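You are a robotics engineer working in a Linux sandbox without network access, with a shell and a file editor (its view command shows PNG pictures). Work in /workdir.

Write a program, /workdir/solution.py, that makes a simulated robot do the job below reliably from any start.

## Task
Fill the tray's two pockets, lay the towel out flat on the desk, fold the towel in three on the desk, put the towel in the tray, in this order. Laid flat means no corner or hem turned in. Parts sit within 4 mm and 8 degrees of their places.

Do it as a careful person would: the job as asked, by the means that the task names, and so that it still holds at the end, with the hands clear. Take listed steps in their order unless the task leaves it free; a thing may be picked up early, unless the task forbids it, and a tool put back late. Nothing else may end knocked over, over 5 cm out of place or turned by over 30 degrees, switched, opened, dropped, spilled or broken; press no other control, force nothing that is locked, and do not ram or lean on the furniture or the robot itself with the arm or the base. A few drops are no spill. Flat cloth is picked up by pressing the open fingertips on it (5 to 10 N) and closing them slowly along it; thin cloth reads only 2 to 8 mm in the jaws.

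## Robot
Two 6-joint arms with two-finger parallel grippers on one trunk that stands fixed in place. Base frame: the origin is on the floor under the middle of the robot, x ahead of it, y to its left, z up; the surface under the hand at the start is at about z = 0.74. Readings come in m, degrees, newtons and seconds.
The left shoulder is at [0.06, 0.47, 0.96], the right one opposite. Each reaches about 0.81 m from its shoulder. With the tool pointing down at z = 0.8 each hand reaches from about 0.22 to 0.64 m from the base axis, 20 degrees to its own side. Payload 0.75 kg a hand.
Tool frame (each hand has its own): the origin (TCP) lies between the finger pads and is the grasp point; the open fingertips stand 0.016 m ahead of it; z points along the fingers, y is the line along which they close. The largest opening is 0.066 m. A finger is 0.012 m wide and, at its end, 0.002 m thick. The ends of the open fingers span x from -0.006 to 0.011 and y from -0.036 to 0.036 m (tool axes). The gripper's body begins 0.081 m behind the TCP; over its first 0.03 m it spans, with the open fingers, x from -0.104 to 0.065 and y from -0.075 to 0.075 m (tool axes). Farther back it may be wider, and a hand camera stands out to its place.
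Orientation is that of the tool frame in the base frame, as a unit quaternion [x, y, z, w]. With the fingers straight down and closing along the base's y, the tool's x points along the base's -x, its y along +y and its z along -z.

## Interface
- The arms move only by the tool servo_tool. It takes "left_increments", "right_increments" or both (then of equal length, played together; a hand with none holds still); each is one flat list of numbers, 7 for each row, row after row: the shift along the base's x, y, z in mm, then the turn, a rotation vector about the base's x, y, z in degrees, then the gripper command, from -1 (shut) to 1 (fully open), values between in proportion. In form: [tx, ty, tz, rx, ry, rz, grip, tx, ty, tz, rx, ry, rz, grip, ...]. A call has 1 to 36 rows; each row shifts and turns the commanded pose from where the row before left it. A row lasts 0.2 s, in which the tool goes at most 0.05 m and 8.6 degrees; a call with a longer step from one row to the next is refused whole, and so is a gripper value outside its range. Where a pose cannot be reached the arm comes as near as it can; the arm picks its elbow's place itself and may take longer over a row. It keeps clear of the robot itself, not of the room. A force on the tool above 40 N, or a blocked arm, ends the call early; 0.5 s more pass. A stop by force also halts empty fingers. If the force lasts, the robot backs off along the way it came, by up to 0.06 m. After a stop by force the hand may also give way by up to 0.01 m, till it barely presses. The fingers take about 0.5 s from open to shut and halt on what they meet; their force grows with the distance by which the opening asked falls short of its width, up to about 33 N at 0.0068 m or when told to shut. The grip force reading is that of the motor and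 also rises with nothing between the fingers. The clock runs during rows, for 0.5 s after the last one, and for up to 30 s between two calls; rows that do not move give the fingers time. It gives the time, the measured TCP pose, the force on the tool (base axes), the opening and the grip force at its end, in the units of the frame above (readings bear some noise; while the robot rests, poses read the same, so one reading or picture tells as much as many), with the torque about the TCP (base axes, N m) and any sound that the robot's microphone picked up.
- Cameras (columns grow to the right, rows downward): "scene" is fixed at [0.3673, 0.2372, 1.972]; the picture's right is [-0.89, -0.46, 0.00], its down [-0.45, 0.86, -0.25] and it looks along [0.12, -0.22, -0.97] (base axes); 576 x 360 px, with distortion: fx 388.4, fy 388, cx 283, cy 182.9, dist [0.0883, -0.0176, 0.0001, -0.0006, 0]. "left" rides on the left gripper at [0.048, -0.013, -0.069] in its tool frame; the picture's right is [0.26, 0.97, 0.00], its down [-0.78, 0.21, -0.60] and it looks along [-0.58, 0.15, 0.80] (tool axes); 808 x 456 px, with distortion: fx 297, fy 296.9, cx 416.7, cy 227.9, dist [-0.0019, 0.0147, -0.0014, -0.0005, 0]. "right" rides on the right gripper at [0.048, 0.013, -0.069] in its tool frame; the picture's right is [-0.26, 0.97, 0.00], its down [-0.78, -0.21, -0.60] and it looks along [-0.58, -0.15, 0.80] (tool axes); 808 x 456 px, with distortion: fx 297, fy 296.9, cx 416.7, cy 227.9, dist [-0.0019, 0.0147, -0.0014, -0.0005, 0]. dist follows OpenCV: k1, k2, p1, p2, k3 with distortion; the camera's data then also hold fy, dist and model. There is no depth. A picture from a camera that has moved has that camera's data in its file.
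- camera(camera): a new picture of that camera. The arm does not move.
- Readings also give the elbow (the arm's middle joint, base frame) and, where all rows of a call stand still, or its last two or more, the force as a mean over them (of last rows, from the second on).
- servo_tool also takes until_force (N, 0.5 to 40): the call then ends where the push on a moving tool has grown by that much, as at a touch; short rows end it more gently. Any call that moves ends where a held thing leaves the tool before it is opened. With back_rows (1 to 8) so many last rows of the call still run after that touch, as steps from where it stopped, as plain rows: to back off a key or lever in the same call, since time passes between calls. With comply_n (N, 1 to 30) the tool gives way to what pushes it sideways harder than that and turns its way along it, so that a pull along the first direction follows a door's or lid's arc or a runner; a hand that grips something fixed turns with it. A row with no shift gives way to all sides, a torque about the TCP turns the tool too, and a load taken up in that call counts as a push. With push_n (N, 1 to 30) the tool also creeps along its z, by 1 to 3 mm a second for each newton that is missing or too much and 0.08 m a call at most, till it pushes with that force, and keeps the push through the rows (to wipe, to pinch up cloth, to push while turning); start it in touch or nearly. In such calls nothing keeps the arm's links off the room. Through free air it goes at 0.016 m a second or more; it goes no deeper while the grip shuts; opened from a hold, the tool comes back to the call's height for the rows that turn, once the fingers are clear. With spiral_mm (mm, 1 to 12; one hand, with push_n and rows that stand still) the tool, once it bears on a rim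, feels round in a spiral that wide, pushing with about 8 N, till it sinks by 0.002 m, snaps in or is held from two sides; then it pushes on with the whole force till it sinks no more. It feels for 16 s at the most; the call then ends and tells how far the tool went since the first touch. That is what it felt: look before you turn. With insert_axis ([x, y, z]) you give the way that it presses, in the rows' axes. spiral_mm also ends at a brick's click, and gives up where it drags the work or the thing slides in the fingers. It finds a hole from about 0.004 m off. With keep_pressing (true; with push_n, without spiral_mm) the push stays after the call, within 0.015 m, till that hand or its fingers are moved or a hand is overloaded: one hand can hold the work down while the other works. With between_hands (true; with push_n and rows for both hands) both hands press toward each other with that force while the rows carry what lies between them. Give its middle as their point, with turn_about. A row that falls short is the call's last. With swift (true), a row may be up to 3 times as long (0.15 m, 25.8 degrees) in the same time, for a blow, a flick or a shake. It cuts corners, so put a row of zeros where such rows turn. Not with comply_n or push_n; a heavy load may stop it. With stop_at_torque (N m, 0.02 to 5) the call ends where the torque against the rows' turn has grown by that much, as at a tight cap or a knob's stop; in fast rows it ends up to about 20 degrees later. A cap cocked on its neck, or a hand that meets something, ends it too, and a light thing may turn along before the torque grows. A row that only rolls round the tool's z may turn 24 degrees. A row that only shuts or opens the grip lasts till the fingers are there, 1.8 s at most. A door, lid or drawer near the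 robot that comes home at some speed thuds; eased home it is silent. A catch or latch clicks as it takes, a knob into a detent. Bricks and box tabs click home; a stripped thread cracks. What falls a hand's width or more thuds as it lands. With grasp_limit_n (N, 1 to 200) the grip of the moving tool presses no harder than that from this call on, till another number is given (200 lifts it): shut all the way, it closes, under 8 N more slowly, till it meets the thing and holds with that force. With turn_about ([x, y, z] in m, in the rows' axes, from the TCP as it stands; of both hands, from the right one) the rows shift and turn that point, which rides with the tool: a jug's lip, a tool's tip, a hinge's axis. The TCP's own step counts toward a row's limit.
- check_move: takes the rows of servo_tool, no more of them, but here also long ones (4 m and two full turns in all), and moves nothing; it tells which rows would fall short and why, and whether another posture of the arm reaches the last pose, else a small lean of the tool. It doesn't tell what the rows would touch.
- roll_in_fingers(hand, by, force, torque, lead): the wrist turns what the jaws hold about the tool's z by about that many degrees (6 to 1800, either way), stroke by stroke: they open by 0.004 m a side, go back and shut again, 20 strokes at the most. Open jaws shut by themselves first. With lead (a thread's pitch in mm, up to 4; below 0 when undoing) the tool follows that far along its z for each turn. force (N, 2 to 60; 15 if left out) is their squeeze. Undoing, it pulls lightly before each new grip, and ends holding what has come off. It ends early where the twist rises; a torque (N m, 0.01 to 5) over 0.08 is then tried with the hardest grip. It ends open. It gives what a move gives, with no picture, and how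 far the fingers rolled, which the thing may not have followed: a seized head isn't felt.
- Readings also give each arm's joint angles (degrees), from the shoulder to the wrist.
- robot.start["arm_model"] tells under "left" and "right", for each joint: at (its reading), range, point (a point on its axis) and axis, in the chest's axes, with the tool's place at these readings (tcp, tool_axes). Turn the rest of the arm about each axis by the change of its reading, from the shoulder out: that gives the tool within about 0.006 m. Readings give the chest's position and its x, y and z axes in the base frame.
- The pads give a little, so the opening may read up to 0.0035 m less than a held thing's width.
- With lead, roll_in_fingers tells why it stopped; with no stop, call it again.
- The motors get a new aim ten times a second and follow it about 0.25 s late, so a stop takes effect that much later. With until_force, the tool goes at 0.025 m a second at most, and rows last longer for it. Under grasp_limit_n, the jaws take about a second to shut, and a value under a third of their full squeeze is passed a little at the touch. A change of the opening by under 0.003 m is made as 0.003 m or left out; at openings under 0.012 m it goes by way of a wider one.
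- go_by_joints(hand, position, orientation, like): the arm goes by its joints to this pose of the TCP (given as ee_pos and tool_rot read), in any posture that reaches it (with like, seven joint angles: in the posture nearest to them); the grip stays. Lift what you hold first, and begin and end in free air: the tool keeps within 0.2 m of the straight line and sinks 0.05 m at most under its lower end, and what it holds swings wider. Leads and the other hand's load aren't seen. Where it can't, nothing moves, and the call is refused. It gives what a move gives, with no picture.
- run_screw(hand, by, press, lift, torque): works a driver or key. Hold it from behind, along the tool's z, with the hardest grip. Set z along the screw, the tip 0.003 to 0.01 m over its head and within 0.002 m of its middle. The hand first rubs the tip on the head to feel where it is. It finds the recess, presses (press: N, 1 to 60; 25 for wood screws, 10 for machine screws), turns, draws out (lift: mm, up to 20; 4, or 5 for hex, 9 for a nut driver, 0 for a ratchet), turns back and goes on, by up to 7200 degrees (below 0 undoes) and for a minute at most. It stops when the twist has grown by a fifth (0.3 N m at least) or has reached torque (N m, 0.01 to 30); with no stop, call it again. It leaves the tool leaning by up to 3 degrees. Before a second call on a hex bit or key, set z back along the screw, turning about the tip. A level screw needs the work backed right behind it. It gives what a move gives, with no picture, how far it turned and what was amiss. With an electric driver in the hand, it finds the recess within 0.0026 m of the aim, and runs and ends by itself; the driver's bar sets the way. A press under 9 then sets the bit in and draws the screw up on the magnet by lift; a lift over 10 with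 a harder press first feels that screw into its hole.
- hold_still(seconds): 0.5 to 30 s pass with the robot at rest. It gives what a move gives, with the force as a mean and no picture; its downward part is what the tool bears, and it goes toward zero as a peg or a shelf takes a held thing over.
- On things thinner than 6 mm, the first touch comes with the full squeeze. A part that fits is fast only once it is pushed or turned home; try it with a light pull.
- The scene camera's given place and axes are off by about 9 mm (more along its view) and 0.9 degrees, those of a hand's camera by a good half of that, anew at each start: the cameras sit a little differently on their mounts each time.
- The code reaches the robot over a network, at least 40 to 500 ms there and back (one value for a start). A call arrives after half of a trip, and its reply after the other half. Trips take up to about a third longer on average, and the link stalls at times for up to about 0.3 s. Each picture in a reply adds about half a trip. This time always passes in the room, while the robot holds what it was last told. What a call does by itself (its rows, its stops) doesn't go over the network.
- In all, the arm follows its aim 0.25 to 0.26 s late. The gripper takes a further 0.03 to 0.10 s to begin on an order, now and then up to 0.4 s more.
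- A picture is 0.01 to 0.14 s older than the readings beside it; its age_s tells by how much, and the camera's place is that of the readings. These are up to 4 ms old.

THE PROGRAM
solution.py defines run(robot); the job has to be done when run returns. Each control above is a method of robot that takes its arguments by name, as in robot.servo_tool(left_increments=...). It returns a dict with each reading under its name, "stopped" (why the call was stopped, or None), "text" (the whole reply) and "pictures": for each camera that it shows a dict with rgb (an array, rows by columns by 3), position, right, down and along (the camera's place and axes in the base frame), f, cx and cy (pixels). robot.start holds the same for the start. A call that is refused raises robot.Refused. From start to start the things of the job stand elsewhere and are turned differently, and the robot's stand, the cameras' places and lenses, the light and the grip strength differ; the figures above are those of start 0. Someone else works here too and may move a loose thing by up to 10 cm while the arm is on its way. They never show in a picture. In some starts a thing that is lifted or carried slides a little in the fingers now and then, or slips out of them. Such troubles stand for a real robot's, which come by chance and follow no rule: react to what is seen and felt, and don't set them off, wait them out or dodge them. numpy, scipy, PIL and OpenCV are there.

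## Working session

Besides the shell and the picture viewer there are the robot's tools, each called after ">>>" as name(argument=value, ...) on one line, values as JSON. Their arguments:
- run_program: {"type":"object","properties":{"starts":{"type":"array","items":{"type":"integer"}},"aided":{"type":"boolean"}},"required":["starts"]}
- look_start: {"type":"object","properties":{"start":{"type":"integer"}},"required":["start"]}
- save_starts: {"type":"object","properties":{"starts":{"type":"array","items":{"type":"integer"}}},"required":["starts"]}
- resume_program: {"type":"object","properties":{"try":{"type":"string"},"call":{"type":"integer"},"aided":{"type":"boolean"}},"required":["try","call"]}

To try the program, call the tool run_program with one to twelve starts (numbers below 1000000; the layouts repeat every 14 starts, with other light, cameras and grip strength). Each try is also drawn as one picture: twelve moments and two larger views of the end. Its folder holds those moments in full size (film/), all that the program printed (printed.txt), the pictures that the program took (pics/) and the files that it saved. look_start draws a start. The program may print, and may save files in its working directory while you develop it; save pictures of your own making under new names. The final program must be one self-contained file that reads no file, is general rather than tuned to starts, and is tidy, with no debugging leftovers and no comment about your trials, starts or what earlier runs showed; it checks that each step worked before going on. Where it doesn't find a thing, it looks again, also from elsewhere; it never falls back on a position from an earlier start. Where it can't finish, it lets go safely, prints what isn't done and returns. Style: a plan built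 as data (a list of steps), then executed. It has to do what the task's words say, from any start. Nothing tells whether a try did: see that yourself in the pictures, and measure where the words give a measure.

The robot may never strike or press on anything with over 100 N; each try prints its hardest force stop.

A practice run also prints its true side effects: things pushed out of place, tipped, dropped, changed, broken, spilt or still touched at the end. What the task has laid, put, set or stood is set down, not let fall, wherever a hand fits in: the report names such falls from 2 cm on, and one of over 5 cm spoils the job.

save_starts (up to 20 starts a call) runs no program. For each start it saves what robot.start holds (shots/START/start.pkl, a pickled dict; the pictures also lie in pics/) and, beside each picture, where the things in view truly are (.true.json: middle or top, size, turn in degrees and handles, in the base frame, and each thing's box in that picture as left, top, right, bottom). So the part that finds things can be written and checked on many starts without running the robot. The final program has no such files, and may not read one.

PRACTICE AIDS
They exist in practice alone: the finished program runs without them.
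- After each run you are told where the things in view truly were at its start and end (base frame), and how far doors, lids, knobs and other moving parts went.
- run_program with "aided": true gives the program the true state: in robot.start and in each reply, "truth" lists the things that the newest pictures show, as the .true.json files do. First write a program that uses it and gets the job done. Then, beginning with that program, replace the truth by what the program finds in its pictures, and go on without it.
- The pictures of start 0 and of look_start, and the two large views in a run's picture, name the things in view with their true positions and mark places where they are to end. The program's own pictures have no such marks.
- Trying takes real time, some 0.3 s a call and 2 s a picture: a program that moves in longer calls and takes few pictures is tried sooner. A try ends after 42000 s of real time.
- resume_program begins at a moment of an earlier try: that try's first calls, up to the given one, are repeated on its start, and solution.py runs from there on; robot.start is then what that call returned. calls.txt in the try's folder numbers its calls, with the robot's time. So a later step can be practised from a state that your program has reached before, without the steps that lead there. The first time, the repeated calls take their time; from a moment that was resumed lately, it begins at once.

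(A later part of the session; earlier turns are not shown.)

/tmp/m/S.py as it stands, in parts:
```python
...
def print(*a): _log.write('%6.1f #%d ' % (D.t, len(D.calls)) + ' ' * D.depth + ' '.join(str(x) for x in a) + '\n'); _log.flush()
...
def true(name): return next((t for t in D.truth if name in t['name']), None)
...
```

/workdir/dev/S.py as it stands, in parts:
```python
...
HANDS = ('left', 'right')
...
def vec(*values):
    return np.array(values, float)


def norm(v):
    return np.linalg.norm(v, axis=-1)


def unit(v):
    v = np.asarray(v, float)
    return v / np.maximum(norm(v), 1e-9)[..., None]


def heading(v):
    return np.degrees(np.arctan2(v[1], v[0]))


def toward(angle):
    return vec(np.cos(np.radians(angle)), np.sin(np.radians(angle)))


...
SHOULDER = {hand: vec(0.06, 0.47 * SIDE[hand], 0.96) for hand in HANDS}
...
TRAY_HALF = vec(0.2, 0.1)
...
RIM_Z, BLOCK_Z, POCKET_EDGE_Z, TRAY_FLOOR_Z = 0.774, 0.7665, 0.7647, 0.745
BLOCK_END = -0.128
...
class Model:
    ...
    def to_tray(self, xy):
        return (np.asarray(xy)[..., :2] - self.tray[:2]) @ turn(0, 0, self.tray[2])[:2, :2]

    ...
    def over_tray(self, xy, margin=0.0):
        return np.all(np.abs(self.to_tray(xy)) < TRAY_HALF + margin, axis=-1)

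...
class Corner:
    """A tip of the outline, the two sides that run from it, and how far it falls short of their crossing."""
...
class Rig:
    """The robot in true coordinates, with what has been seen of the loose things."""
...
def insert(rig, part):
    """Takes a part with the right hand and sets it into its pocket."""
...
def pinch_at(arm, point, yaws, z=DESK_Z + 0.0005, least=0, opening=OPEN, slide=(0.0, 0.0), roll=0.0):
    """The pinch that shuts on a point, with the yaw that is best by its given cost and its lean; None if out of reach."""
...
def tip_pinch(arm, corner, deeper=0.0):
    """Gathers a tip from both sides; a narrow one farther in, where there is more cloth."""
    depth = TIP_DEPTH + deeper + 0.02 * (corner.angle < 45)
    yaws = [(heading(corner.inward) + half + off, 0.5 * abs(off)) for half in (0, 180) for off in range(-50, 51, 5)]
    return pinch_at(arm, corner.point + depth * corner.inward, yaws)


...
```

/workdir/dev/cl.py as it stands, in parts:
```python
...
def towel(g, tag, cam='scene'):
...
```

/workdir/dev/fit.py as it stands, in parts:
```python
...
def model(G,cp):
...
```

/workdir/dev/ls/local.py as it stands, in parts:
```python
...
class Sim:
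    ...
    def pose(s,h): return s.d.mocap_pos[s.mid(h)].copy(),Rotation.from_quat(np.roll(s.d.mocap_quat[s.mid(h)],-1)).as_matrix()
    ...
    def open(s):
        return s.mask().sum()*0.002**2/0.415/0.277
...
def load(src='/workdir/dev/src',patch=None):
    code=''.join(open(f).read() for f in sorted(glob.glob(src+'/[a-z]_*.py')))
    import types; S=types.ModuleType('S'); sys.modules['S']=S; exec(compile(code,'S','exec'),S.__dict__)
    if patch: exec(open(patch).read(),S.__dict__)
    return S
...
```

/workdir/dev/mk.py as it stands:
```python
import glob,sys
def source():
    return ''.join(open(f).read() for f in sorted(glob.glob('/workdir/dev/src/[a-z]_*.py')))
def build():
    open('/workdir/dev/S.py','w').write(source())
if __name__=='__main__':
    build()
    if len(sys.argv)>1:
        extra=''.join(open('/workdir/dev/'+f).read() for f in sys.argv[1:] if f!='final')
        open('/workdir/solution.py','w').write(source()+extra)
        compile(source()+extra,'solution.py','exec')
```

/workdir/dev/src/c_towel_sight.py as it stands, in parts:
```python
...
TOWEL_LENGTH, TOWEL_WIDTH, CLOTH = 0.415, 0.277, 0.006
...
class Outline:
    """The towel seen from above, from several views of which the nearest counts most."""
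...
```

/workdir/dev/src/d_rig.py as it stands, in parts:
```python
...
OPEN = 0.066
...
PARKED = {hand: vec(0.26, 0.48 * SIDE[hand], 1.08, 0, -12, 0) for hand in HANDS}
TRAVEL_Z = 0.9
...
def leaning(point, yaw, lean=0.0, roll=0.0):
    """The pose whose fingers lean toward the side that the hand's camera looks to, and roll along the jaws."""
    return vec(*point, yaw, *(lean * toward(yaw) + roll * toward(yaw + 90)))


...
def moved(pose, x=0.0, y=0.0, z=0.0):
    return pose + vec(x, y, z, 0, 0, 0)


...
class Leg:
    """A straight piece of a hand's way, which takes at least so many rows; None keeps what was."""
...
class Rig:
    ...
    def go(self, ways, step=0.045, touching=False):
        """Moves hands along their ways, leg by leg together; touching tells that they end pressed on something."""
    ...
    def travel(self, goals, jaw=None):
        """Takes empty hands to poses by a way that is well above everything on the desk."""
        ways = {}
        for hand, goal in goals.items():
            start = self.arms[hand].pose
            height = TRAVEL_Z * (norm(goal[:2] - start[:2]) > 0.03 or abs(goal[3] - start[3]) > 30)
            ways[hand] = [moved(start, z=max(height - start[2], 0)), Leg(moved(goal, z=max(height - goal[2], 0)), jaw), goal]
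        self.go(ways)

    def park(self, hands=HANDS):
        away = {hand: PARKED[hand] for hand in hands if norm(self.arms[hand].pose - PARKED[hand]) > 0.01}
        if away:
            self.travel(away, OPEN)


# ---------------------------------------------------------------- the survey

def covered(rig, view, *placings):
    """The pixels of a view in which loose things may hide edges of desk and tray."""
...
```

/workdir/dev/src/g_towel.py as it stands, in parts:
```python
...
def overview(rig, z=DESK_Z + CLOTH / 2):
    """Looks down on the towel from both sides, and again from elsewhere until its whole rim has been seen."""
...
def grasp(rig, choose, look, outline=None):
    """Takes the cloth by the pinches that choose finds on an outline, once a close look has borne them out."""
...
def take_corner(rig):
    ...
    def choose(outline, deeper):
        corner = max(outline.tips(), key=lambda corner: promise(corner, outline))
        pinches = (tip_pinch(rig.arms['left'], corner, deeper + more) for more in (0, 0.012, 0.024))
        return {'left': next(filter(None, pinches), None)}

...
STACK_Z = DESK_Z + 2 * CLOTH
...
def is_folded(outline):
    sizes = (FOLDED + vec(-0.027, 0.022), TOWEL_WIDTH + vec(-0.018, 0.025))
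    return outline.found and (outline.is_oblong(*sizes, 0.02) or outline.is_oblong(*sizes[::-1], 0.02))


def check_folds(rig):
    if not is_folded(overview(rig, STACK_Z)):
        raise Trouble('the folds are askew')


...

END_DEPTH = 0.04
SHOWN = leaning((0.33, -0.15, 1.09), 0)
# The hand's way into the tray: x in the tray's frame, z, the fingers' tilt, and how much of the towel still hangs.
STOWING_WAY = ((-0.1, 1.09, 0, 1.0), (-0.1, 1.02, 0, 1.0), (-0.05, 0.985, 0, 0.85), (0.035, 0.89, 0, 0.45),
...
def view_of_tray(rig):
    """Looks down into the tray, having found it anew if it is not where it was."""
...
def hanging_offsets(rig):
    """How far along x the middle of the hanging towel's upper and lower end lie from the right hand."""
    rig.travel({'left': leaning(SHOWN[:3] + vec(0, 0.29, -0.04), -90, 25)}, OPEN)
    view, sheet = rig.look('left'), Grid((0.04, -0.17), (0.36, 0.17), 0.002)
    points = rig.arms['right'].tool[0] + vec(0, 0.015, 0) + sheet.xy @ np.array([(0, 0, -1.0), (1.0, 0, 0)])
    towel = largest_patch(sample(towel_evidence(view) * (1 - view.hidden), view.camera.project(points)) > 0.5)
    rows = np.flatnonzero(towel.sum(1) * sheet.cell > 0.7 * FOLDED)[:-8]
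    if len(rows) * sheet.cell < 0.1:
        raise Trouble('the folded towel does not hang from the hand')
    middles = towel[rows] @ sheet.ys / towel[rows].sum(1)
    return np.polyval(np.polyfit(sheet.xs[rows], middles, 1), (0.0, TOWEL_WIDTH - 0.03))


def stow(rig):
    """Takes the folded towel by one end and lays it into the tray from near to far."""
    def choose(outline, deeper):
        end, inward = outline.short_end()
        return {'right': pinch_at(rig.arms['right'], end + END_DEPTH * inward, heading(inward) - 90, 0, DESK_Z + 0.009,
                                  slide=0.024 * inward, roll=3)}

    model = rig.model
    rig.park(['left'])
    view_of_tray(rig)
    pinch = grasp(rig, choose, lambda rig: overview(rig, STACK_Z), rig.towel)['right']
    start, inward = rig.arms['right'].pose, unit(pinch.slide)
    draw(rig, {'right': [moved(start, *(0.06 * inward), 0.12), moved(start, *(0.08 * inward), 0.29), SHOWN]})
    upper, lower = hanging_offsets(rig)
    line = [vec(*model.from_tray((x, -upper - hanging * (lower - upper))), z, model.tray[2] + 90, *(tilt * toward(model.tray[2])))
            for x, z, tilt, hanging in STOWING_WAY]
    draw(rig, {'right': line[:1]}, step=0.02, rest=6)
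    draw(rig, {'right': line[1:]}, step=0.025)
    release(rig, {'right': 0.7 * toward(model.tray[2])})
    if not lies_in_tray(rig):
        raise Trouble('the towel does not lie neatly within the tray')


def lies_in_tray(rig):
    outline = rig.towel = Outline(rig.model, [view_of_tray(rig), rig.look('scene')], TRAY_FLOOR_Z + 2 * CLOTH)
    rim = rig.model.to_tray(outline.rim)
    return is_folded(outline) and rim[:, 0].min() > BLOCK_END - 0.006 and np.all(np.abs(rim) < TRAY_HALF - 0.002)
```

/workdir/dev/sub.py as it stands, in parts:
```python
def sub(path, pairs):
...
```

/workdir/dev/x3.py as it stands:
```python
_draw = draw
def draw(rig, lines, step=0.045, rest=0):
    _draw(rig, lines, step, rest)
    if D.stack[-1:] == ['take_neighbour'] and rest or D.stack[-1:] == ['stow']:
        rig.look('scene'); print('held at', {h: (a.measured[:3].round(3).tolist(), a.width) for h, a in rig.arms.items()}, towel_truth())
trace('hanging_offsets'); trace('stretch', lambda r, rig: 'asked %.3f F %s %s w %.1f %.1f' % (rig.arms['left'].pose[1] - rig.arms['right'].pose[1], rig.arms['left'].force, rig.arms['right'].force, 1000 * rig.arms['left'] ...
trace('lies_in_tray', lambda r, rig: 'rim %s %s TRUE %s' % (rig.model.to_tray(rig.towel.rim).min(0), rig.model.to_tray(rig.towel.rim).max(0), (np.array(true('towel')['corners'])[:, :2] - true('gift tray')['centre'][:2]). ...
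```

View /workdir/dev/ls/out/0.png

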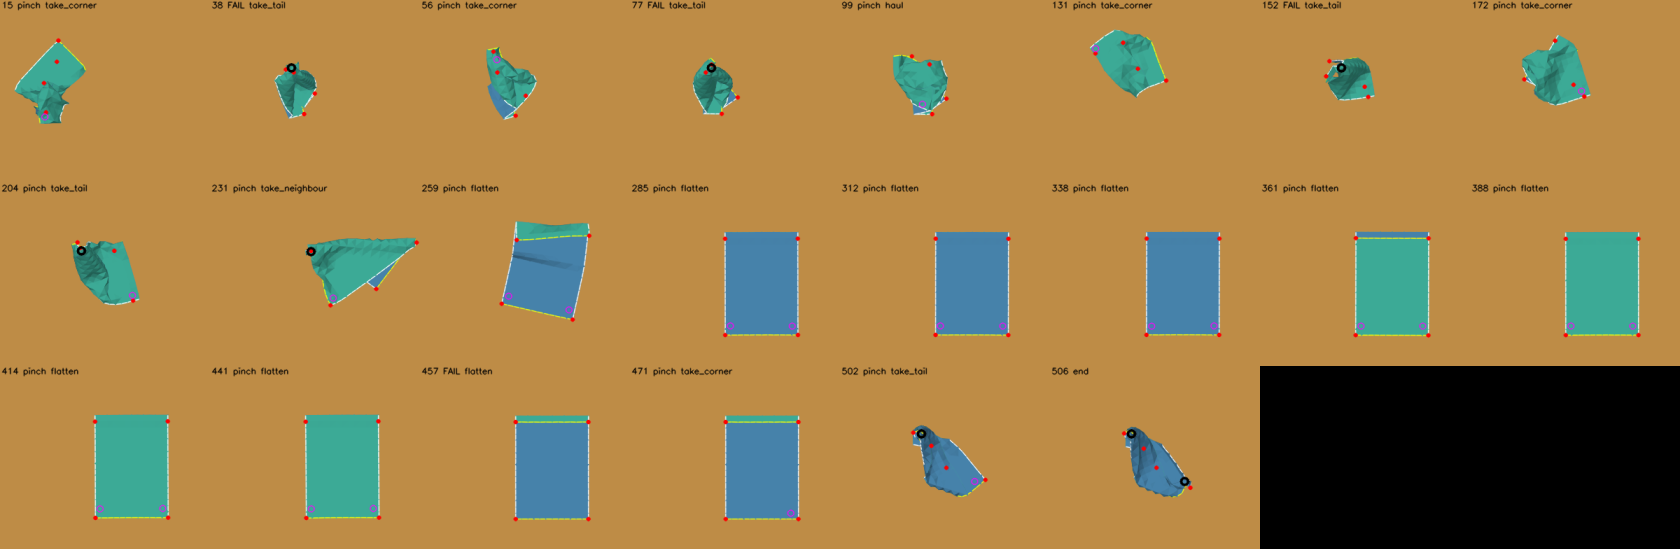

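```bash
cd /workdir; cat > /tmp/ed2.py <<'EOF'
import sys; sys.path.insert(0,'dev')
from sub import sub
sub('d_rig.py',[
(('''        ways = {}
        for hand, goal in goals.items():
            start''','''

# ---------------------------------------------------------------- the survey'''),'''        ways = {}
        for hand, goal in goals.items():
            start = self.arms[hand].pose
            height = TRAVEL_Z * (norm(goal[:2] - start[:2]) > 0.03 or abs(goal[3] - start[3]) > 30)
            if norm(goal - start) > 1e-6 or jaw not in (None, self.arms[hand].jaw):
                ways[hand] = [moved(start, z=max(height - start[2], 0)), Leg(moved(goal, z=max(height - goal[2], 0)), jaw), goal]
        if ways:
            self.go(ways)

    def park(self, hands=HANDS):
        self.travel({hand: PARKED[hand] for hand in hands}, OPEN)
''')])
sub('g_towel.py',[
('END_DEPTH = 0.04\nSHOWN = leaning((0.33, -0.15, 1.09), 0)\n','END_DEPTH = 0.047\nSHOWING, WATCHING = leaning((0.33, -0.15, 1.09), 0), leaning((0.33, 0.14, 1.05), -90, 25)\n'),
('''    rig.travel({'left': leaning(SHOWN[:3] + vec(0, 0.29, -0.04), -90, 25)}, OPEN)
''','''    rig.travel({'left': WATCHING}, OPEN)
'''),
('''def check_folds(rig):
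    if not is_folded(overview(rig, STACK_Z)):
''','''def view_of_stack(rig):
    """Looks down on the folded towel; in the tray, whose walls hide it from the sides, only from right above."""
    if not (rig.towel.found and rig.model.over_tray(rig.towel.centre)):
        overview(rig, STACK_Z)
    if rig.model.over_tray(rig.towel.centre):
        rig.towel = Outline(rig.model, [view_of_tray(rig)], TRAY_FLOOR_Z + 3 * CLOTH)
    return rig.towel


def check_folds(rig):
    if not is_folded(view_of_stack(rig)):
'''),
('slide=0.024 * inward, roll=3)}','slide=0.024 * inward, roll=6)}'),
('''    rig.park(['left'])
    view_of_tray(rig)
    pinch = grasp(rig, choose, lambda rig: overview(rig, STACK_Z), rig.towel)['right']
''','''    rig.travel({'left': WATCHING}, OPEN)
    view_of_tray(rig)
    pinch = grasp(rig, choose, view_of_stack, rig.towel)['right']
'''),
('0.29), SHOWN]})','0.29), SHOWING]})'),
(('def lies_in_tray(',None),'''def lies_in_tray(rig):
    outline = rig.towel = Outline(rig.model, [view_of_tray(rig)], TRAY_FLOOR_Z + 3 * CLOTH)
    rim = rig.model.to_tray(outline.rim)
    return is_folded(outline) and rim[:, 0].min() > BLOCK_END - 0.012 and np.all(np.abs(rim) < TRAY_HALF + 0.002)
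''')])
EOF
python3 /tmp/ed2.py; grep -n "def view_of_tray" -A12 dev/src/g_towel.py; cat dev/mock2.py | head -80; python3 dev/mk.py dbg.py && timeout 550 python3 dev/mock2.py 0 2 4 | tail -20
```

```text
447:def view_of_tray(rig):
448-    """Looks down into the tray, having found it anew if it is not where it was."""
449-    for _ in range(2):
450-        above = leaning((*rig.model.from_tray((0.0, 0.0)), 1.05), rig.model.tray[2] - 90, -10)
451-        rig.travel({'right': rig.arms['right'].reaching(above)}, OPEN)
452-        view = rig.look('right')
453-        if refit_tray(rig, view):
454-            return view
455-        survey(rig)
456-    raise Trouble('the tray is not to be seen')
457-
458-
459-def hanging_offsets(rig):
import sys,pickle,json,inspect,time; sys.path.insert(0,'/workdir/dev')
import mk,os; mk.build()
os.makedirs('/tmp/m',exist_ok=True); os.chdir('/tmp/m')
open('/tmp/m/S.py','w').write(open('/workdir/solution.py').read()); sys.path.insert(0,'/tmp/m')
import S
from S import *
from builtins import print
from scipy.spatial.transform import Rotation as Rot
np.set_printoptions(precision=3,suppress=True,linewidth=200)
def rect(x0,x1,y0=-0.138,y1=0.139): return [(x0,y0),(x1,y0),(x1,y1),(x0,y1)]
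class Mock:
    class Refused(Exception): pass
    def __init__(s,n):
        s.start=pickle.load(open(f'/workdir/shots/{n}/start.pkl','rb')); s.r={k:v for k,v in s.start.items() if k!='pictures'}; s.r['stopped']=None; s.r['text']=''
        s.P={h:(vec(*s.r[h+'_ee_pos']),quaternion_axes(s.r[h+'_tool_rot'])) for h in HANDS}; s.q={h:inverse(h,*s.P[h]) for h in HANDS}
        s.mount=Model(s.start).mount; s.n=0; s.shape=None; s.after=[]
    def where(s): return '/'.join(f.function for f in inspect.stack()[::-1] if f.filename.endswith('S.py') and f.function not in('go','play','g','call','camera','servo_tool'))
    def servo_tool(s,**kw):
        s.n+=1
        for h in HANDS:
            if h+'_increments' not in kw: continue
            rows=np.array(kw[h+'_increments']).reshape(-1,7); p,R=s.P[h]; msg={}
            for r in rows:
                assert norm(r[:3])<=50 and norm(r[3:6])<=8.6 and abs(r[6])<=1,r
                p=p+r[:3]/1000; R=turn(*r[3:6])@R; q=inverse(h,p,R); pose=pose_of(h,p,R); w=(r[6]+1)*0.033
                if rig.model.wrist_span(h,pose)>0.592: msg['reach']=pose
                if q[4]>122 or q[4]<19 or abs(q[3])>170 or abs(q[5])>170 or q[1]>71: msg['limit']=q.round()
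                if np.abs(q-s.q[h]).max()>30: msg['jump']=q.round()
                if not is_clear(h,pose,w): msg['clear']=pose
                s.q[h]=q
            if msg: print(' call',s.n,s.where(),h,msg)
            s.P[h]=(p,R); s.r[h+'_ee_pos']=list(p); s.r[h+'_tool_rot']=Rot.from_matrix(R).as_quat(); s.r[h+'_gripper_width']=max(w,0.004)
        if s.after and ('release' in s.where() or 'drop' in s.where()): s.shape=s.after.pop(0)
        s.r['time']+=len(rows)*.2+.7; return dict(s.r)
    def hold_still(s,seconds): return dict(s.r)
    def camera(s,camera):
        p=dict(s.start['pictures'][camera])
        if camera in HANDS:
            pt,R=s.P[camera]; A=R@s.mount[camera][1]; p.update(position=pt+R@s.mount[camera][0],right=A[:,0],down=A[:,1],along=A[:,2])
        c=Camera.of(p); H,W=p['rgb'].shape[:2]; v,u=np.mgrid[:H,:W]; g=c.ground(np.c_[u.ravel(),v.ravel()],0.743).reshape(H,W,3)
        shape=s.pulled if s.where().endswith('fold_near_third/look/look') else s.shape
        m=np.zeros((1000,1400),np.uint8); cv2.fillPoly(m,[np.round((np.array(shape)+(0,0.7))*1000).astype(np.int32)[:,::-1]],1)
        t=cv2.remap(m,((g[...,1]+0.7)*1000).astype(np.float32),(g[...,0]*1000).astype(np.float32),cv2.INTER_NEAREST)
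        p['rgb']=np.where(t[...,None]>0,(60,150,140),(200,155,85)).astype(np.uint8); return dict(pictures={camera:p})
S.refit_tray=lambda *a: True
S.hanging_offsets=lambda rig: (rig.travel({'left': leaning(SHOWN[:3] + vec(0, 0.29, -0.04), -90, 25)}, OPEN), (0.01,-0.02))[1]
for n in map(int,sys.argv[1:]):
    m=Mock(n); rig=Rig(Recorder(m)); rig.model.gain=dict.fromkeys(('left','right','scene'),np.float32(1)); T={t['name']:t for t in json.load(open(f'/workdir/shots/{n}/pics/000_scene.true.json'))['things']}
    d=T['desk']['top']; rig.model.assume('desk',(d[0],d[1],*DESK_HALF)); rig.model.assume('tray',(*T['gift tray']['centre'][:2],0))
    c=vec(*T['towel']['centre'][:2]); A=vec(*T['towel']['own_corners'][2][:2]); a=heading(A-c)
    m.shape=[A]+[c+0.1*toward(a+k) for k in range(50,311,20)]; rig.towel=Outline(rig.model,[rig.look('scene')]); m.pulled=rect(0.3,0.57)
    def do(f,shape=None,after=(),*a):
        if shape is not None: m.shape=shape
        m.after=list(after); t=m.r['time']; t0=time.time()
        try: f(rig,*a); print(f.__name__,'ok %.0f s, cpu %.1f'%(m.r['time']-t,time.time()-t0))
        except Trouble as e: print(f.__name__,'TROUBLE',e)
    tail=[(0.37,0.0),(0.47,0.04),(0.6,0.3),(0.5,0.35),(0.38,0.1)]
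    do(take_corner,None,[tail])
    do(take_tail,tail)
    do(take_neighbour,[(0.57,0.24),(0.34,0.08),(0.42,-0.03),(0.34,-0.13),(0.58,-0.23)])
    do(spread)
    do(flatten,[(0.34,-0.14),(0.7,-0.1),(0.7,0.11),(0.34,0.137)],[rect(0.28,0.695)])
    do(fold_near_third,None,[rect(0.278,0.57)])
    do(fold_far_third,None,[rect(0.278,0.428)])
    do(check_folds)
    t=T['gift tray']['centre']; do(stow,None,[rect(t[0]-0.1,t[0]+0.177,t[1]-0.075,t[1]+0.075)])
    do(take_corner,None,[tail])
    do(lay_aside,None,(),'left')
    do(flatten,[(0.34,-0.11),(0.37,-0.14),(0.7,-0.1),(0.7,0.11),(0.34,0.137)],[rect(0.34,0.75),rect(0.28,0.695)])
g ok 51 s, cpu 2.1
g ok 29 s, cpu 0.8
g TROUBLE the towel offers no hold where one is needed
g ok 10 s, cpu 0.1
 call 41 flatten/lay_toward/draw left {'limit': array([ 26.,  39.,  49.,  44.,  18., -97.])}
 call 41 flatten/lay_toward/draw right {'limit': array([ 26.,  39.,  49.,  44.,  18., -97.])}
g ok 26 s, cpu 2.1
g ok 18 s, cpu 1.8
g ok 14 s, cpu 0.8
g TROUBLE the folds are askewTraceback (most recent call last):
  File "/workdir/dev/mock2.py", line 66, in <module>
    t=T['gift tray']['centre']; do(stow,None,[rect(t[0]-0.1,t[0]+0.177,t[1]-0.075,t[1]+0.075)])
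                                ~~^^^^^^^^^^^^^^^^^^^^^^^^^^^^^^^^^^^^^^^^^^^^^^^^^^^^^^^^^^^^^
  File "/workdir/dev/mock2.py", line 55, in do
    try: f(rig,*a); print(f.__name__,'ok %.0f s, cpu %.1f'%(m.r['time']-t,time.time()-t0))
         ~^^^^^^^^
  File "/tmp/m/S.py", line 2036, in g
    try: r = f(*a, **k)
             ~^^^^^^^^^
  File "/tmp/m/S.py", line 1908, in stow
    upper, lower = hanging_offsets(rig)
                   ~~~~~~~~~~~~~~~^^^^^
  File "/workdir/dev/mock2.py", line 46, in <lambda>
    S.hanging_offsets=lambda rig: (rig.travel({'left': leaning(SHOWN[:3] + vec(0, 0.29, -0.04), -90, 25)}, OPEN), (0.01,-0.02))[1]
                                                               ^^^^^
NameError: name 'SHOWN' is not defined. Did you mean: 'SHOWING'?
```

```bash
cd /workdir; sed -i "s/leaning(SHOWN\[:3\] + vec(0, 0.29, -0.04), -90, 25)/WATCHING/" dev/mock2.py; timeout 550 python3 dev/mock2.py 0 | tail -20; cut -c1-260 /tmp/m/log.txt | grep -A6 -E "> (take_neighbour|check_folds|take_corner)" | head -60
```

```text
g ok 51 s, cpu 2.5
g ok 29 s, cpu 1.1
g TROUBLE the towel offers no hold where one is needed
g ok 10 s, cpu 0.1
 call 41 flatten/lay_toward/draw left {'limit': array([ 26.,  39.,  49.,  44.,  18., -97.])}
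 call 41 flatten/lay_toward/draw right {'limit': array([ 26.,  39.,  49.,  44.,  18., -97.])}
g ok 26 s, cpu 2.6
g ok 18 s, cpu 1.9
g ok 14 s, cpu 1.0
g TROUBLE the folds are askew
g TROUBLE the towel does not lie neatly within the tray
g ok 63 s, cpu 2.4
g ok 21 s, cpu 0.1
g ok 25 s, cpu 2.5
   0.0 #1 > take_corner 
   3.7 #5  outline ['left', 'right', 'scene'] area 0.31 c [0.64 0.27] L [153. 186.] W [187. 130.] stray 35 guess 2 flat False corners (545,331 a116 b15) (566,203 a118 b15) (697,352 a119 b14) (750,173 a78 b1)
   3.7 #5      None
   3.7 #5  > haul  
  17.2 #12   pressed left [  0.571   0.29    0.752 -19.381   0.      0.   ] deeper 23.5 miss [1.1 3.2 0.7] F [-0.5, 0.0, -0.1]
  20.3 #13   shut True left w 4.0 span 0.880
  20.3 #13   > lay_aside  left
--
  79.9 #38 > take_neighbour 
  96.2 #45  outline ['right', 'scene'] area 0.63 c [ 0.485 -0.006] L [272. 256.] W [465. 212.] stray 75 guess 2 flat False corners (345,83 a89 b3) (343,-129 a73 b3) (569,238 a55 b5) (580,-226 a66 b2)
  96.2 #45      None
  96.2 #45 > spread 
  96.2 #45  > lay_away  0.225
 105.9 #48 > flatten 
 108.4 #52  outline ['left', 'right', 'scene'] area 0.77 c [0.512 0.002] L [360. 361.] W [208. 273.] stray 2 guess 2 flat False corners (341,135 a86 b2) (341,-138 a84 b2) (699,109 a94 b2) (699,-99 a95 b1)
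--
 164.4 #87 > check_folds 
 166.7 #91  outline ['left', 'right', 'scene'] area 0.34 c [0.355 0.002] L [143. 140.] W [271. 257.] stray 7 guess 2 flat False corners (282,129 a90 b0) (283,-127 a90 b2) (425,138 a89 b4) (423,-133 a79 b8)
 166.7 #91      None
 166.7 #91 > stow 
 178.4 #96  outline ['left', 'right', 'scene', 'right'] area 0.35 c [0.353 0.   ] L [143. 140.] W [273. 265.] stray 7 guess 2 flat False corners (282,130 a90 b0) (279,-135 a89 b1) (425,138 a89 b3) (419,-136 a90 b2)
 178.4 #96      None
 184.0 #100  pressed right [ 0.358 -0.115  0.752  0.     0.     6.   ] deeper 12.5 miss [ 2.4 -1.7  0.6] F [0.5, 0.6, 0.3]
--
 207.0 #107 > take_corner 
 213.1 #111  outline ['left', 'right', 'scene'] area 0.37 c [ 0.534 -0.385] L [273. 275.] W [147. 149.] stray 2 guess 2 flat False corners (397,-311 a90 b1) (397,-459 a90 b1) (671,-311 a90 b2) (671,-459 a90 b2)
 213.1 #111      None
 213.1 #111  > haul  
 225.6 #118   pressed right [ 0.537 -0.381  0.753 55.173  0.     0.   ] deeper 22.7 miss [ 0.4 -3.3  0.5] F [0.5, 0.6, 0.3]
 228.7 #119   shut True right w 4.0 span 0.952
 228.7 #119   > lay_aside  right
```

```bash
cd /workdir; cat > dev/t31.py <<'EOF'
import sys,pickle,json; sys.path.insert(0,'/workdir/dev')
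import mk; mk.build()
from S import *
np.set_printoptions(precision=3,suppress=True,linewidth=200)
class R:
    def __init__(s,n): s.start=pickle.load(open(f'/workdir/shots/{n}/start.pkl','rb'))
for n in range(20):
    r=R(n); rig=Rig(r); T={t['name']:t for t in json.load(open(f'/workdir/shots/{n}/pics/000_scene.true.json'))['things']}
    c=vec(*T['towel']['centre'][:2]); C=np.array(T['towel']['own_corners']); A=C[np.argmax(norm(C[:,:2]-c))][:2]
    k=Corner(A,unit(c-A),np.array([toward(0),toward(80)]),0)
    ps=[tip_pinch(rig.arms['left'],k,m) for m in (0,0.012,0.024)]
    flip=[pinch_at(rig.arms['left'],A+(0.025+m)*k.inward,heading(-k.inward),45) for m in (0,0.012,0.024)]
    print(n,c,A,'%.3f'%norm(A-SHOULDER['left'][:2]),'dir %.0f'%heading(A-c),[p and (p.skew,p.pose[3:].round()) for p in ps][:3],[p is not None for p in flip])
EOF
python3 dev/t31.py
```

```text
0 [0.63  0.278] [0.751 0.171] 0.753 dir -41 [None, None, None] [False, False, False]
1 [0.536 0.324] [0.636 0.196] 0.638 dir -52 [(0, array([128.,   5.,  -6.])), (0, array([128.,   4.,  -5.])), (0, array([128.,   1.,  -2.]))] [True, True, True]
2 [0.55  0.367] [0.695 0.299] 0.658 dir -25 [(15, array([140.,  11.,  -9.])), (15, array([140.,   8.,  -6.])), (15, array([140.,   5.,  -4.]))] [True, True, True]
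3 [0.549 0.274] [0.645 0.129] 0.677 dir -56 [(0, array([124.,  11., -17.])), (0, array([124.,  10., -15.])), (0, array([124.,   8., -12.]))] [True, True, True]
4 [0.552 0.306] [0.687 0.297] 0.650 dir -4 [(-10, array([-174.,   12.,    1.])), (-10, array([-174.,    8.,    1.])), (-10, array([-174.,    4.,    0.]))] [True, True, True]
5 [0.555 0.273] [0.709 0.23 ] 0.692 dir -16 [(-20, array([-176.,   24.,    2.])), (-20, array([-176.,   20.,    2.])), (-20, array([-176.,   16.,    1.]))] [True, True, True]
6 [0.549 0.338] [0.635 0.191] 0.639 dir -60 [(0, array([120.,   5.,  -9.])), (0, array([120.,   4.,  -7.])), (0, array([120.,   2.,  -3.]))] [True, True, True]
7 [0.487 0.305] [0.574 0.177] 0.592 dir -56 [(0, array([124.,  -0.,   0.])), (0, array([124.,  -0.,   0.])), (0, array([124.,  -0.,   0.]))] [True, True, True]
8 [0.458 0.356] [0.596 0.259] 0.576 dir -35 [(10, array([135.,  -0.,   0.])), (10, array([135.,  -0.,   0.])), (10, array([135.,  -0.,   0.]))] [True, True, True]
9 [0.533 0.283] [0.641 0.15 ] 0.663 dir -51 [(0, array([129.,  10., -12.])), (0, array([129.,   8.,  -9.])), (0, array([129.,   6.,  -8.]))] [True, True, True]
10 [0.553 0.315] [0.699 0.277] 0.668 dir -15 [(-20, array([-175.,   16.,    2.])), (-20, array([-175.,   12.,    1.])), (-20, array([-175.,   10.,    1.]))] [True, True, True]
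11 [0.551 0.338] [0.64  0.188] 0.645 dir -59 [(0, array([121.,   6., -10.])), (0, array([121.,   5.,  -9.])), (0, array([121.,   3.,  -5.]))] [True, True, True]
12 [0.478 0.272] [0.595 0.148] 0.624 dir -47 [(10, array([123.,   2.,  -3.])), (10, array([123.,  -0.,   0.])), (10, array([123.,  -0.,   0.]))] [True, True, True]
13 [0.648 0.272] [0.753 0.139] 0.768 dir -52 [None, None, None] [False, False, False]
14 [0.63  0.278] [0.751 0.171] 0.753 dir -41 [None, None, None] [False, False, False]
15 [0.536 0.324] [0.636 0.196] 0.638 dir -52 [(0, array([128.,   5.,  -6.])), (0, array([128.,   4.,  -5.])), (0, array([128.,   1.,  -2.]))] [True, True, True]
16 [0.55  0.367] [0.695 0.299] 0.658 dir -25 [(15, array([140.,  11.,  -9.])), (15, array([140.,   8.,  -6.])), (15, array([140.,   5.,  -4.]))] [True, True, True]
17 [0.549 0.274] [0.645 0.129] 0.677 dir -56 [(0, array([124.,  11., -17.])), (0, array([124.,  10., -15.])), (0, array([124.,   8., -12.]))] [True, True, True]
18 [0.552 0.306] [0.687 0.297] 0.650 dir -4 [(-10, array([-174.,   12.,    1.])), (-10, array([-174.,    8.,    1.])), (-10, array([-174.,    4.,    0.]))] [True, True, True]
19 [0.555 0.273] [0.709 0.23 ] 0.692 dir -16 [(-20, array([-176.,   24.,    2.])), (-20, array([-176.,   20.,    2.])), (-20, array([-176.,   16.,    1.]))] [True, True, True]
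```

```bash
cd /workdir; sed -i "s/for more in (0, 0.012, 0.024))/for more in np.arange(0, 0.08, 0.012))/" dev/src/g_towel.py; sed -i "s/for m in (0,0.012,0.024)\]$/for m in (0,0.048,0.06,0.072)]/; s/for n in range(20)/for n in (0,13)/; s/\[:3\],/,/" dev/t31.py; python3 dev/t31.py; python3 dev/mk.py dbg.py x3.py; cp -r dev/src dev/src_018; cd dev/ls; (nohup python3 t5.py "range(2,26)" > t5.log 2>&1 &)
```

```text
0 [0.63  0.278] [0.751 0.171] 0.753 dir -41 [None, (5, array([134.,  21., -22.])), (5, array([134.,  18., -19.])), (5, array([134.,  15., -16.]))] [False, True, True, True]
13 [0.648 0.272] [0.753 0.139] 0.768 dir -52 [None, None, None, (0, array([128.,  20., -25.]))] [False, False, True, True]
```

>>> run_program(starts=[69,70,71,72,73,74,75,76,77,78,79,80], aided=true)

```text
start 69: the program ran to its end; ended at 651 s after 328 calls; force stops 0; side effects: gt towel is still touched; picture: runs/018_start69/film.png
truly, at the start (base frame, m): bath salts jar middle [0.398, 0.288, 0.773], turned 5.0 degrees; wrapped soap middle [0.344, 0.398, 0.765], turned 31.0 degrees; towel middle [0.648, 0.272, 0.759], its own corners [[0.644, 0.341, 0.743], [0.547, 0.254, 0.743], [0.753, 0.139, 0.743], [0.678, 0.385, 0.743]], 33% lying open; desk top [0.549, -0.04, 0.74], turned -90.0 degrees; tray top [0.528, -0.385, 0.745], turned -90.0 degrees; gift tray middle [0.495, -0.385, 0.757], turned -90.0 degrees
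truly, at the end (base frame, m): bath salts jar middle [0.334, -0.337, 0.778], turned -37.0 degrees; wrapped soap middle [0.334, -0.424, 0.77], turned -90.0 degrees; towel middle [0.304, -0.074, 1.071], its own corners [[0.312, 0.155, 1.152], [0.287, -0.025, 0.951], [0.312, -0.243, 1.15], [0.32, -0.167, 0.935]], 27% lying open; desk top [0.549, -0.04, 0.74], turned -90.0 degrees; tray top [0.528, -0.385, 0.745], turned -90.0 degrees

start 70: the program ran to its end; ended at 657 s after 268 calls; force stops 0; side effects: gt towel is still touched; picture: runs/018_start70/film.png
truly, at the start (base frame, m): bath salts jar middle [0.303, 0.163, 0.773], turned 178.0 degrees; wrapped soap middle [0.385, 0.344, 0.765], turned -104.0 degrees; towel middle [0.63, 0.278, 0.761], its own corners [[0.619, 0.344, 0.743], [0.543, 0.234, 0.743], [0.751, 0.171, 0.743], [0.646, 0.396, 0.76]], 29% lying open; desk top [0.549, -0.04, 0.74], turned -90.0 degrees; tray top [0.528, -0.385, 0.745], turned -90.0 degrees; gift tray middle [0.495, -0.385, 0.757], turned -90.0 degrees
truly, at the end (base frame, m): bath salts jar middle [0.334, -0.337, 0.778], turned 164.0 degrees; wrapped soap middle [0.334, -0.424, 0.77], turned -90.0 degrees; towel middle [0.393, -0.077, 1.111], its own corners [[0.433, -0.028, 1.205], [0.37, 0.012, 1.039], [0.367, -0.053, 0.895], [0.459, -0.073, 1.063]], 10% lying open; desk top [0.549, -0.04, 0.74], turned -90.0 degrees; tray top [0.528, -0.385, 0.745], turned -90.0 degrees; gift tray middle [0.495, -0.385, 0.757], turned -90.0 degrees

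start 71: the program ran to its end; ended at 79 s after 57 calls; force stops 0; side effects: none; picture: runs/018_start71/film.png
truly, at the start (base frame, m): bath salts jar middle [0.286, 0.282, 0.773], turned -143.0 degrees; wrapped soap middle [0.426, 0.446, 0.765], turned 98.0 degrees; towel middle [0.536, 0.324, 0.759], its own corners [[0.538, 0.388, 0.743], [0.437, 0.311, 0.743], [0.636, 0.196, 0.743], [0.548, 0.436, 0.765]], 30% lying open; desk top [0.499, 0.01, 0.74], turned -90.0 degrees; tray top [0.478, -0.335, 0.745], turned -90.0 degrees; gift tray middle [0.445, -0.335, 0.757], turned -90.0 degrees
truly, at the end (base frame, m): bath salts jar middle [0.286, 0.282, 0.773], turned -143.0 degrees; wrapped soap middle [0.426, 0.446, 0.765], turned 98.0 degrees; towel middle [0.536, 0.324, 0.759], its own corners [[0.538, 0.388, 0.743], [0.437, 0.311, 0.743], [0.636, 0.196, 0.743], [0.548, 0.436, 0.765]], 30% lying open; desk top [0.499, 0.01, 0.74], turned -90.0 degrees; tray top [0.478, -0.335, 0.745], turned -90.0 degrees; gift tray middle [0.445, -0.335, 0.757], turned -90.0 degrees

start 72: the program ran to its end; ended at 651 s after 316 calls; force stops 0; side effects: none; picture: runs/018_start72/film.png
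truly, at the start (base frame, m): bath salts jar middle [0.344, 0.301, 0.773], turned 113.0 degrees; wrapped soap middle [0.343, 0.421, 0.765], turned -51.0 degrees; towel middle [0.55, 0.367, 0.759], its own corners [[0.528, 0.442, 0.743], [0.452, 0.323, 0.743], [0.695, 0.299, 0.743], [0.498, 0.439, 0.76]], 31% lying open; desk top [0.499, 0.01, 0.74], turned -90.0 degrees; tray top [0.478, -0.335, 0.745], turned -90.0 degrees; gift tray middle [0.445, -0.335, 0.757], turned -90.0 degrees
truly, at the end (base frame, m): bath salts jar middle [0.284, -0.288, 0.778], turned 83.0 degrees; wrapped soap middle [0.283, -0.373, 0.77], turned -90.0 degrees; towel middle [0.608, 0.187, 0.772], its own corners [[0.674, 0.183, 0.753], [0.595, 0.218, 0.747], [0.594, 0.282, 0.743], [0.608, 0.229, 0.802]], 16% lying open; desk top [0.499, 0.01, 0.74], turned -90.0 degrees; tray top [0.478, -0.335, 0.745], turned -90.0 degrees; gift tray middle [0.445, -0.335, 0.757], turned -90.0 degrees

start 73: the program ran to its end; ended at 652 s after 343 calls; force stops 0; side effects: gt towel is still touched; picture: runs/018_start73/film.png
truly, at the start (base frame, m): bath salts jar middle [0.403, 0.402, 0.773], turned -59.0 degrees; wrapped soap middle [0.3, 0.389, 0.765], turned -1.0 degrees; towel middle [0.549, 0.274, 0.759], its own corners [[0.556, 0.348, 0.743], [0.448, 0.266, 0.743], [0.645, 0.129, 0.743], [0.597, 0.386, 0.757]], 33% lying open; desk top [0.499, 0.01, 0.74], turned -90.0 degrees; tray top [0.478, -0.335, 0.745], turned -90.0 degrees
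truly, at the end (base frame, m): bath salts jar middle [0.284, -0.286, 0.778], turned -107.0 degrees; wrapped soap middle [0.284, -0.374, 0.77], turned -90.0 degrees; towel middle [0.27, -0.088, 1.206], its own corners [[0.301, -0.014, 1.186], [0.359, -0.109, 1.166], [0.291, -0.12, 1.144], [0.233, -0.077, 1.128]], 12% lying open; desk top [0.499, 0.01, 0.74], turned -90.0 degrees; tray top [0.478, -0.335, 0.745], turned -90.0 degrees

start 74: the program ran to its end; ended at 650 s after 313 calls; force stops 0; side effects: none; picture: runs/018_start74/film.png
truly, at the start (base frame, m): bath salts jar middle [0.334, 0.278, 0.773], turned 91.0 degrees; wrapped soap middle [0.284, 0.439, 0.765], turned 98.0 degrees; towel middle [0.552, 0.306, 0.76], its own corners [[0.52, 0.36, 0.743], [0.475, 0.242, 0.743], [0.687, 0.297, 0.743], [0.484, 0.371, 0.745]], 27% lying open; desk top [0.499, 0.01, 0.74], turned -90.0 degrees; tray top [0.478, -0.335, 0.745], turned -90.0 degrees; gift tray middle [0.445, -0.335, 0.757], turned -90.0 degrees
truly, at the end (base frame, m): bath salts jar middle [0.285, -0.286, 0.778], turned 55.0 degrees; wrapped soap middle [0.285, -0.372, 0.77], turned 90.0 degrees; towel middle [0.581, -0.056, 0.749], its own corners [[0.617, -0.285, 0.76], [0.434, -0.173, 0.743], [0.642, 0.184, 0.743], [0.474, 0.073, 0.748]], 57% lying open; desk top [0.499, 0.01, 0.74], turned -90.0 degrees; tray top [0.478, -0.335, 0.745], turned -90.0 degrees; gift tray middle [0.445, -0.335, 0.757], turned -90.0 degrees

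start 75: the program ran to its end; ended at 651 s after 312 calls; force stops 0; side effects: none; picture: runs/018_start75/film.png
truly, at the start (base frame, m): bath salts jar middle [0.365, 0.287, 0.773], turned -162.0 degrees; wrapped soap middle [0.285, 0.41, 0.765], turned 167.0 degrees; towel middle [0.555, 0.273, 0.758], its own corners [[0.51, 0.347, 0.743], [0.471, 0.211, 0.743], [0.709, 0.23, 0.743], [0.507, 0.385, 0.756]], 32% lying open; desk top [0.499, 0.01, 0.74], turned -90.0 degrees; tray top [0.478, -0.335, 0.745], turned -90.0 degrees; gift tray middle [0.445, -0.335, 0.757], turned -90.0 degrees
truly, at the end (base frame, m): bath salts jar middle [0.283, -0.286, 0.778], turned 160.0 degrees; wrapped soap middle [0.283, -0.374, 0.77], turned 90.0 degrees; towel middle [0.553, -0.012, 0.747], its own corners [[0.413, -0.078, 0.743], [0.332, -0.11, 0.743], [0.746, -0.113, 0.748], [0.771, 0.077, 0.743]], 66% lying open; desk top [0.499, 0.01, 0.74], turned -90.0 degrees; tray top [0.478, -0.335, 0.745], turned -90.0 degrees; gift tray middle [0.445, -0.335, 0.757], turned -90.0 degrees

start 76: the program ran to its end; ended at 651 s after 334 calls; force stops 0; side effects: gt towel is still touched; picture: runs/018_start76/film.png
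truly, at the start (base frame, m): bath salts jar middle [0.374, 0.338, 0.773], turned -149.0 degrees; wrapped soap middle [0.351, 0.402, 0.765], turned 5.0 degrees; towel middle [0.549, 0.338, 0.759], its own corners [[0.559, 0.407, 0.743], [0.448, 0.333, 0.743], [0.635, 0.192, 0.743], [0.592, 0.441, 0.753]], 32% lying open; desk top [0.499, 0.01, 0.74], turned -90.0 degrees; tray top [0.478, -0.335, 0.745], turned -90.0 degrees; gift tray middle [0.445, -0.335, 0.757], turned -90.0 degrees
truly, at the end (base frame, m): bath salts jar middle [0.284, -0.288, 0.778], turned 163.0 degrees; wrapped soap middle [0.284, -0.374, 0.77], turned -90.0 degrees; towel middle [0.665, 0.332, 0.761], its own corners [[0.616, 0.247, 0.745], [0.569, 0.302, 0.75], [0.642, 0.29, 0.782], [0.611, 0.317, 0.768]], 19% lying open; desk top [0.499, 0.01, 0.74], turned -90.0 degrees; gift tray middle [0.445, -0.335, 0.757], turned -90.0 degrees

start 77: the program ran to its end; ended at 651 s after 291 calls; force stops 0; side effects: gt towel is still touched; picture: runs/018_start77/film.png
truly, at the start (base frame, m): bath salts jar middle [0.226, 0.287, 0.773], turned -133.0 degrees; wrapped soap middle [0.308, 0.324, 0.765], turned -34.0 degrees; towel middle [0.487, 0.306, 0.76], its own corners [[0.51, 0.372, 0.743], [0.387, 0.317, 0.743], [0.574, 0.177, 0.743], [0.484, 0.396, 0.76]], 29% lying open; desk top [0.449, 0.01, 0.74], turned -90.0 degrees; tray top [0.428, -0.335, 0.745], turned -90.0 degrees; gift tray middle [0.395, -0.335, 0.757], turned -90.0 degrees
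truly, at the end (base frame, m): bath salts jar middle [0.233, -0.287, 0.778], turned -156.0 degrees; wrapped soap middle [0.234, -0.374, 0.77], turned -90.0 degrees; towel middle [0.326, 0.0, 0.75], its own corners [[0.386, 0.134, 0.749], [0.383, -0.136, 0.754], [0.256, -0.134, 0.77], [0.264, 0.138, 0.776]], 35% lying open; desk top [0.449, 0.01, 0.74], turned -90.0 degrees; tray top [0.428, -0.335, 0.745], turned -90.0 degrees; gift tray middle [0.395, -0.335, 0.757], turned -90.0 degrees

start 78: the program ran to its end; ended at 652 s after 300 calls; force stops 0; side effects: none; picture: runs/018_start78/film.png
truly, at the start (base frame, m): bath salts jar middle [0.268, 0.32, 0.773], turned 138.0 degrees; wrapped soap middle [0.344, 0.433, 0.765], turned 58.0 degrees; towel middle [0.458, 0.356, 0.758], its own corners [[0.379, 0.374, 0.743], [0.361, 0.32, 0.744], [0.596, 0.259, 0.743], [0.465, 0.484, 0.743]], 33% lying open; desk top [0.449, 0.01, 0.74], turned -90.0 degrees; tray top [0.428, -0.335, 0.745], turned -90.0 degrees; gift tray middle [0.395, -0.335, 0.757], turned -90.0 degrees
truly, at the end (base frame, m): bath salts jar middle [0.233, -0.285, 0.778], turned 103.0 degrees; wrapped soap middle [0.235, -0.371, 0.77], turned -90.0 degrees; towel middle [0.594, 0.155, 0.767], its own corners [[0.613, 0.008, 0.743], [0.552, 0.108, 0.743], [0.514, 0.131, 0.761], [0.623, 0.119, 0.777]], 24% lying open; desk top [0.449, 0.01, 0.74], turned -90.0 degrees; tray top [0.428, -0.335, 0.745], turned -90.0 degrees; gift tray middle [0.395, -0.335, 0.757], turned -90.0 degrees

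start 79: the program ran to its end; ended at 651 s after 312 calls; force stops 0; side effects: gt towel is still touched; picture: runs/018_start79/film.png
truly, at the start (base frame, m): bath salts jar middle [0.301, 0.316, 0.773], turned -104.0 degrees; wrapped soap middle [0.394, 0.423, 0.765], turned 32.0 degrees; towel middle [0.533, 0.283, 0.76], its own corners [[0.528, 0.35, 0.743], [0.438, 0.254, 0.743], [0.641, 0.15, 0.743], [0.583, 0.395, 0.754]], 30% lying open; desk top [0.499, 0.01, 0.74], turned -90.0 degrees; tray top [0.478, -0.335, 0.745], turned -90.0 degrees; gift tray middle [0.445, -0.335, 0.757], turned -90.0 degrees
truly, at the end (base frame, m): bath salts jar middle [0.283, -0.286, 0.778], turned -142.0 degrees; wrapped soap middle [0.282, -0.373, 0.77], turned -90.0 degrees; towel middle [0.605, 0.173, 0.916], its own corners [[0.669, 0.194, 0.847], [0.552, 0.194, 0.86], [0.63, 0.241, 0.9], [0.61, 0.205, 0.885]], 13% lying open; desk top [0.499, 0.01, 0.74], turned -90.0 degrees; tray top [0.478, -0.335, 0.745], turned -90.0 degrees; gift tray middle [0.445, -0.335, 0.757], turned -90.0 degrees

start 80: the program ran to its end; ended at 651 s after 297 calls; force stops 0; side effects: gt towel is still touched; picture: runs/018_start80/film.png
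truly, at the start (base frame, m): bath salts jar middle [0.319, 0.304, 0.773], turned -172.0 degrees; wrapped soap middle [0.308, 0.41, 0.765], turned 52.0 degrees; towel middle [0.553, 0.315, 0.76], its own corners [[0.515, 0.391, 0.743], [0.467, 0.261, 0.743], [0.699, 0.277, 0.744], [0.489, 0.382, 0.757]], 29% lying open; desk top [0.499, 0.01, 0.74], turned -90.0 degrees; tray top [0.478, -0.335, 0.745], turned -90.0 degrees; gift tray middle [0.445, -0.335, 0.757], turned -90.0 degrees
truly, at the end (base frame, m): bath salts jar middle [0.284, -0.287, 0.778], turned 151.0 degrees; wrapped soap middle [0.284, -0.373, 0.77], turned -90.0 degrees; towel middle [0.417, 0.026, 0.761], its own corners [[0.413, 0.009, 0.758], [0.492, 0.136, 0.743], [0.489, 0.091, 0.743], [0.348, -0.109, 0.788]], 28% lying open; desk top [0.499, 0.01, 0.74], turned -90.0 degrees; tray top [0.478, -0.335, 0.745], turned -90.0 degrees; gift tray middle [0.445, -0.335, 0.757], turned -90.0 degrees
```

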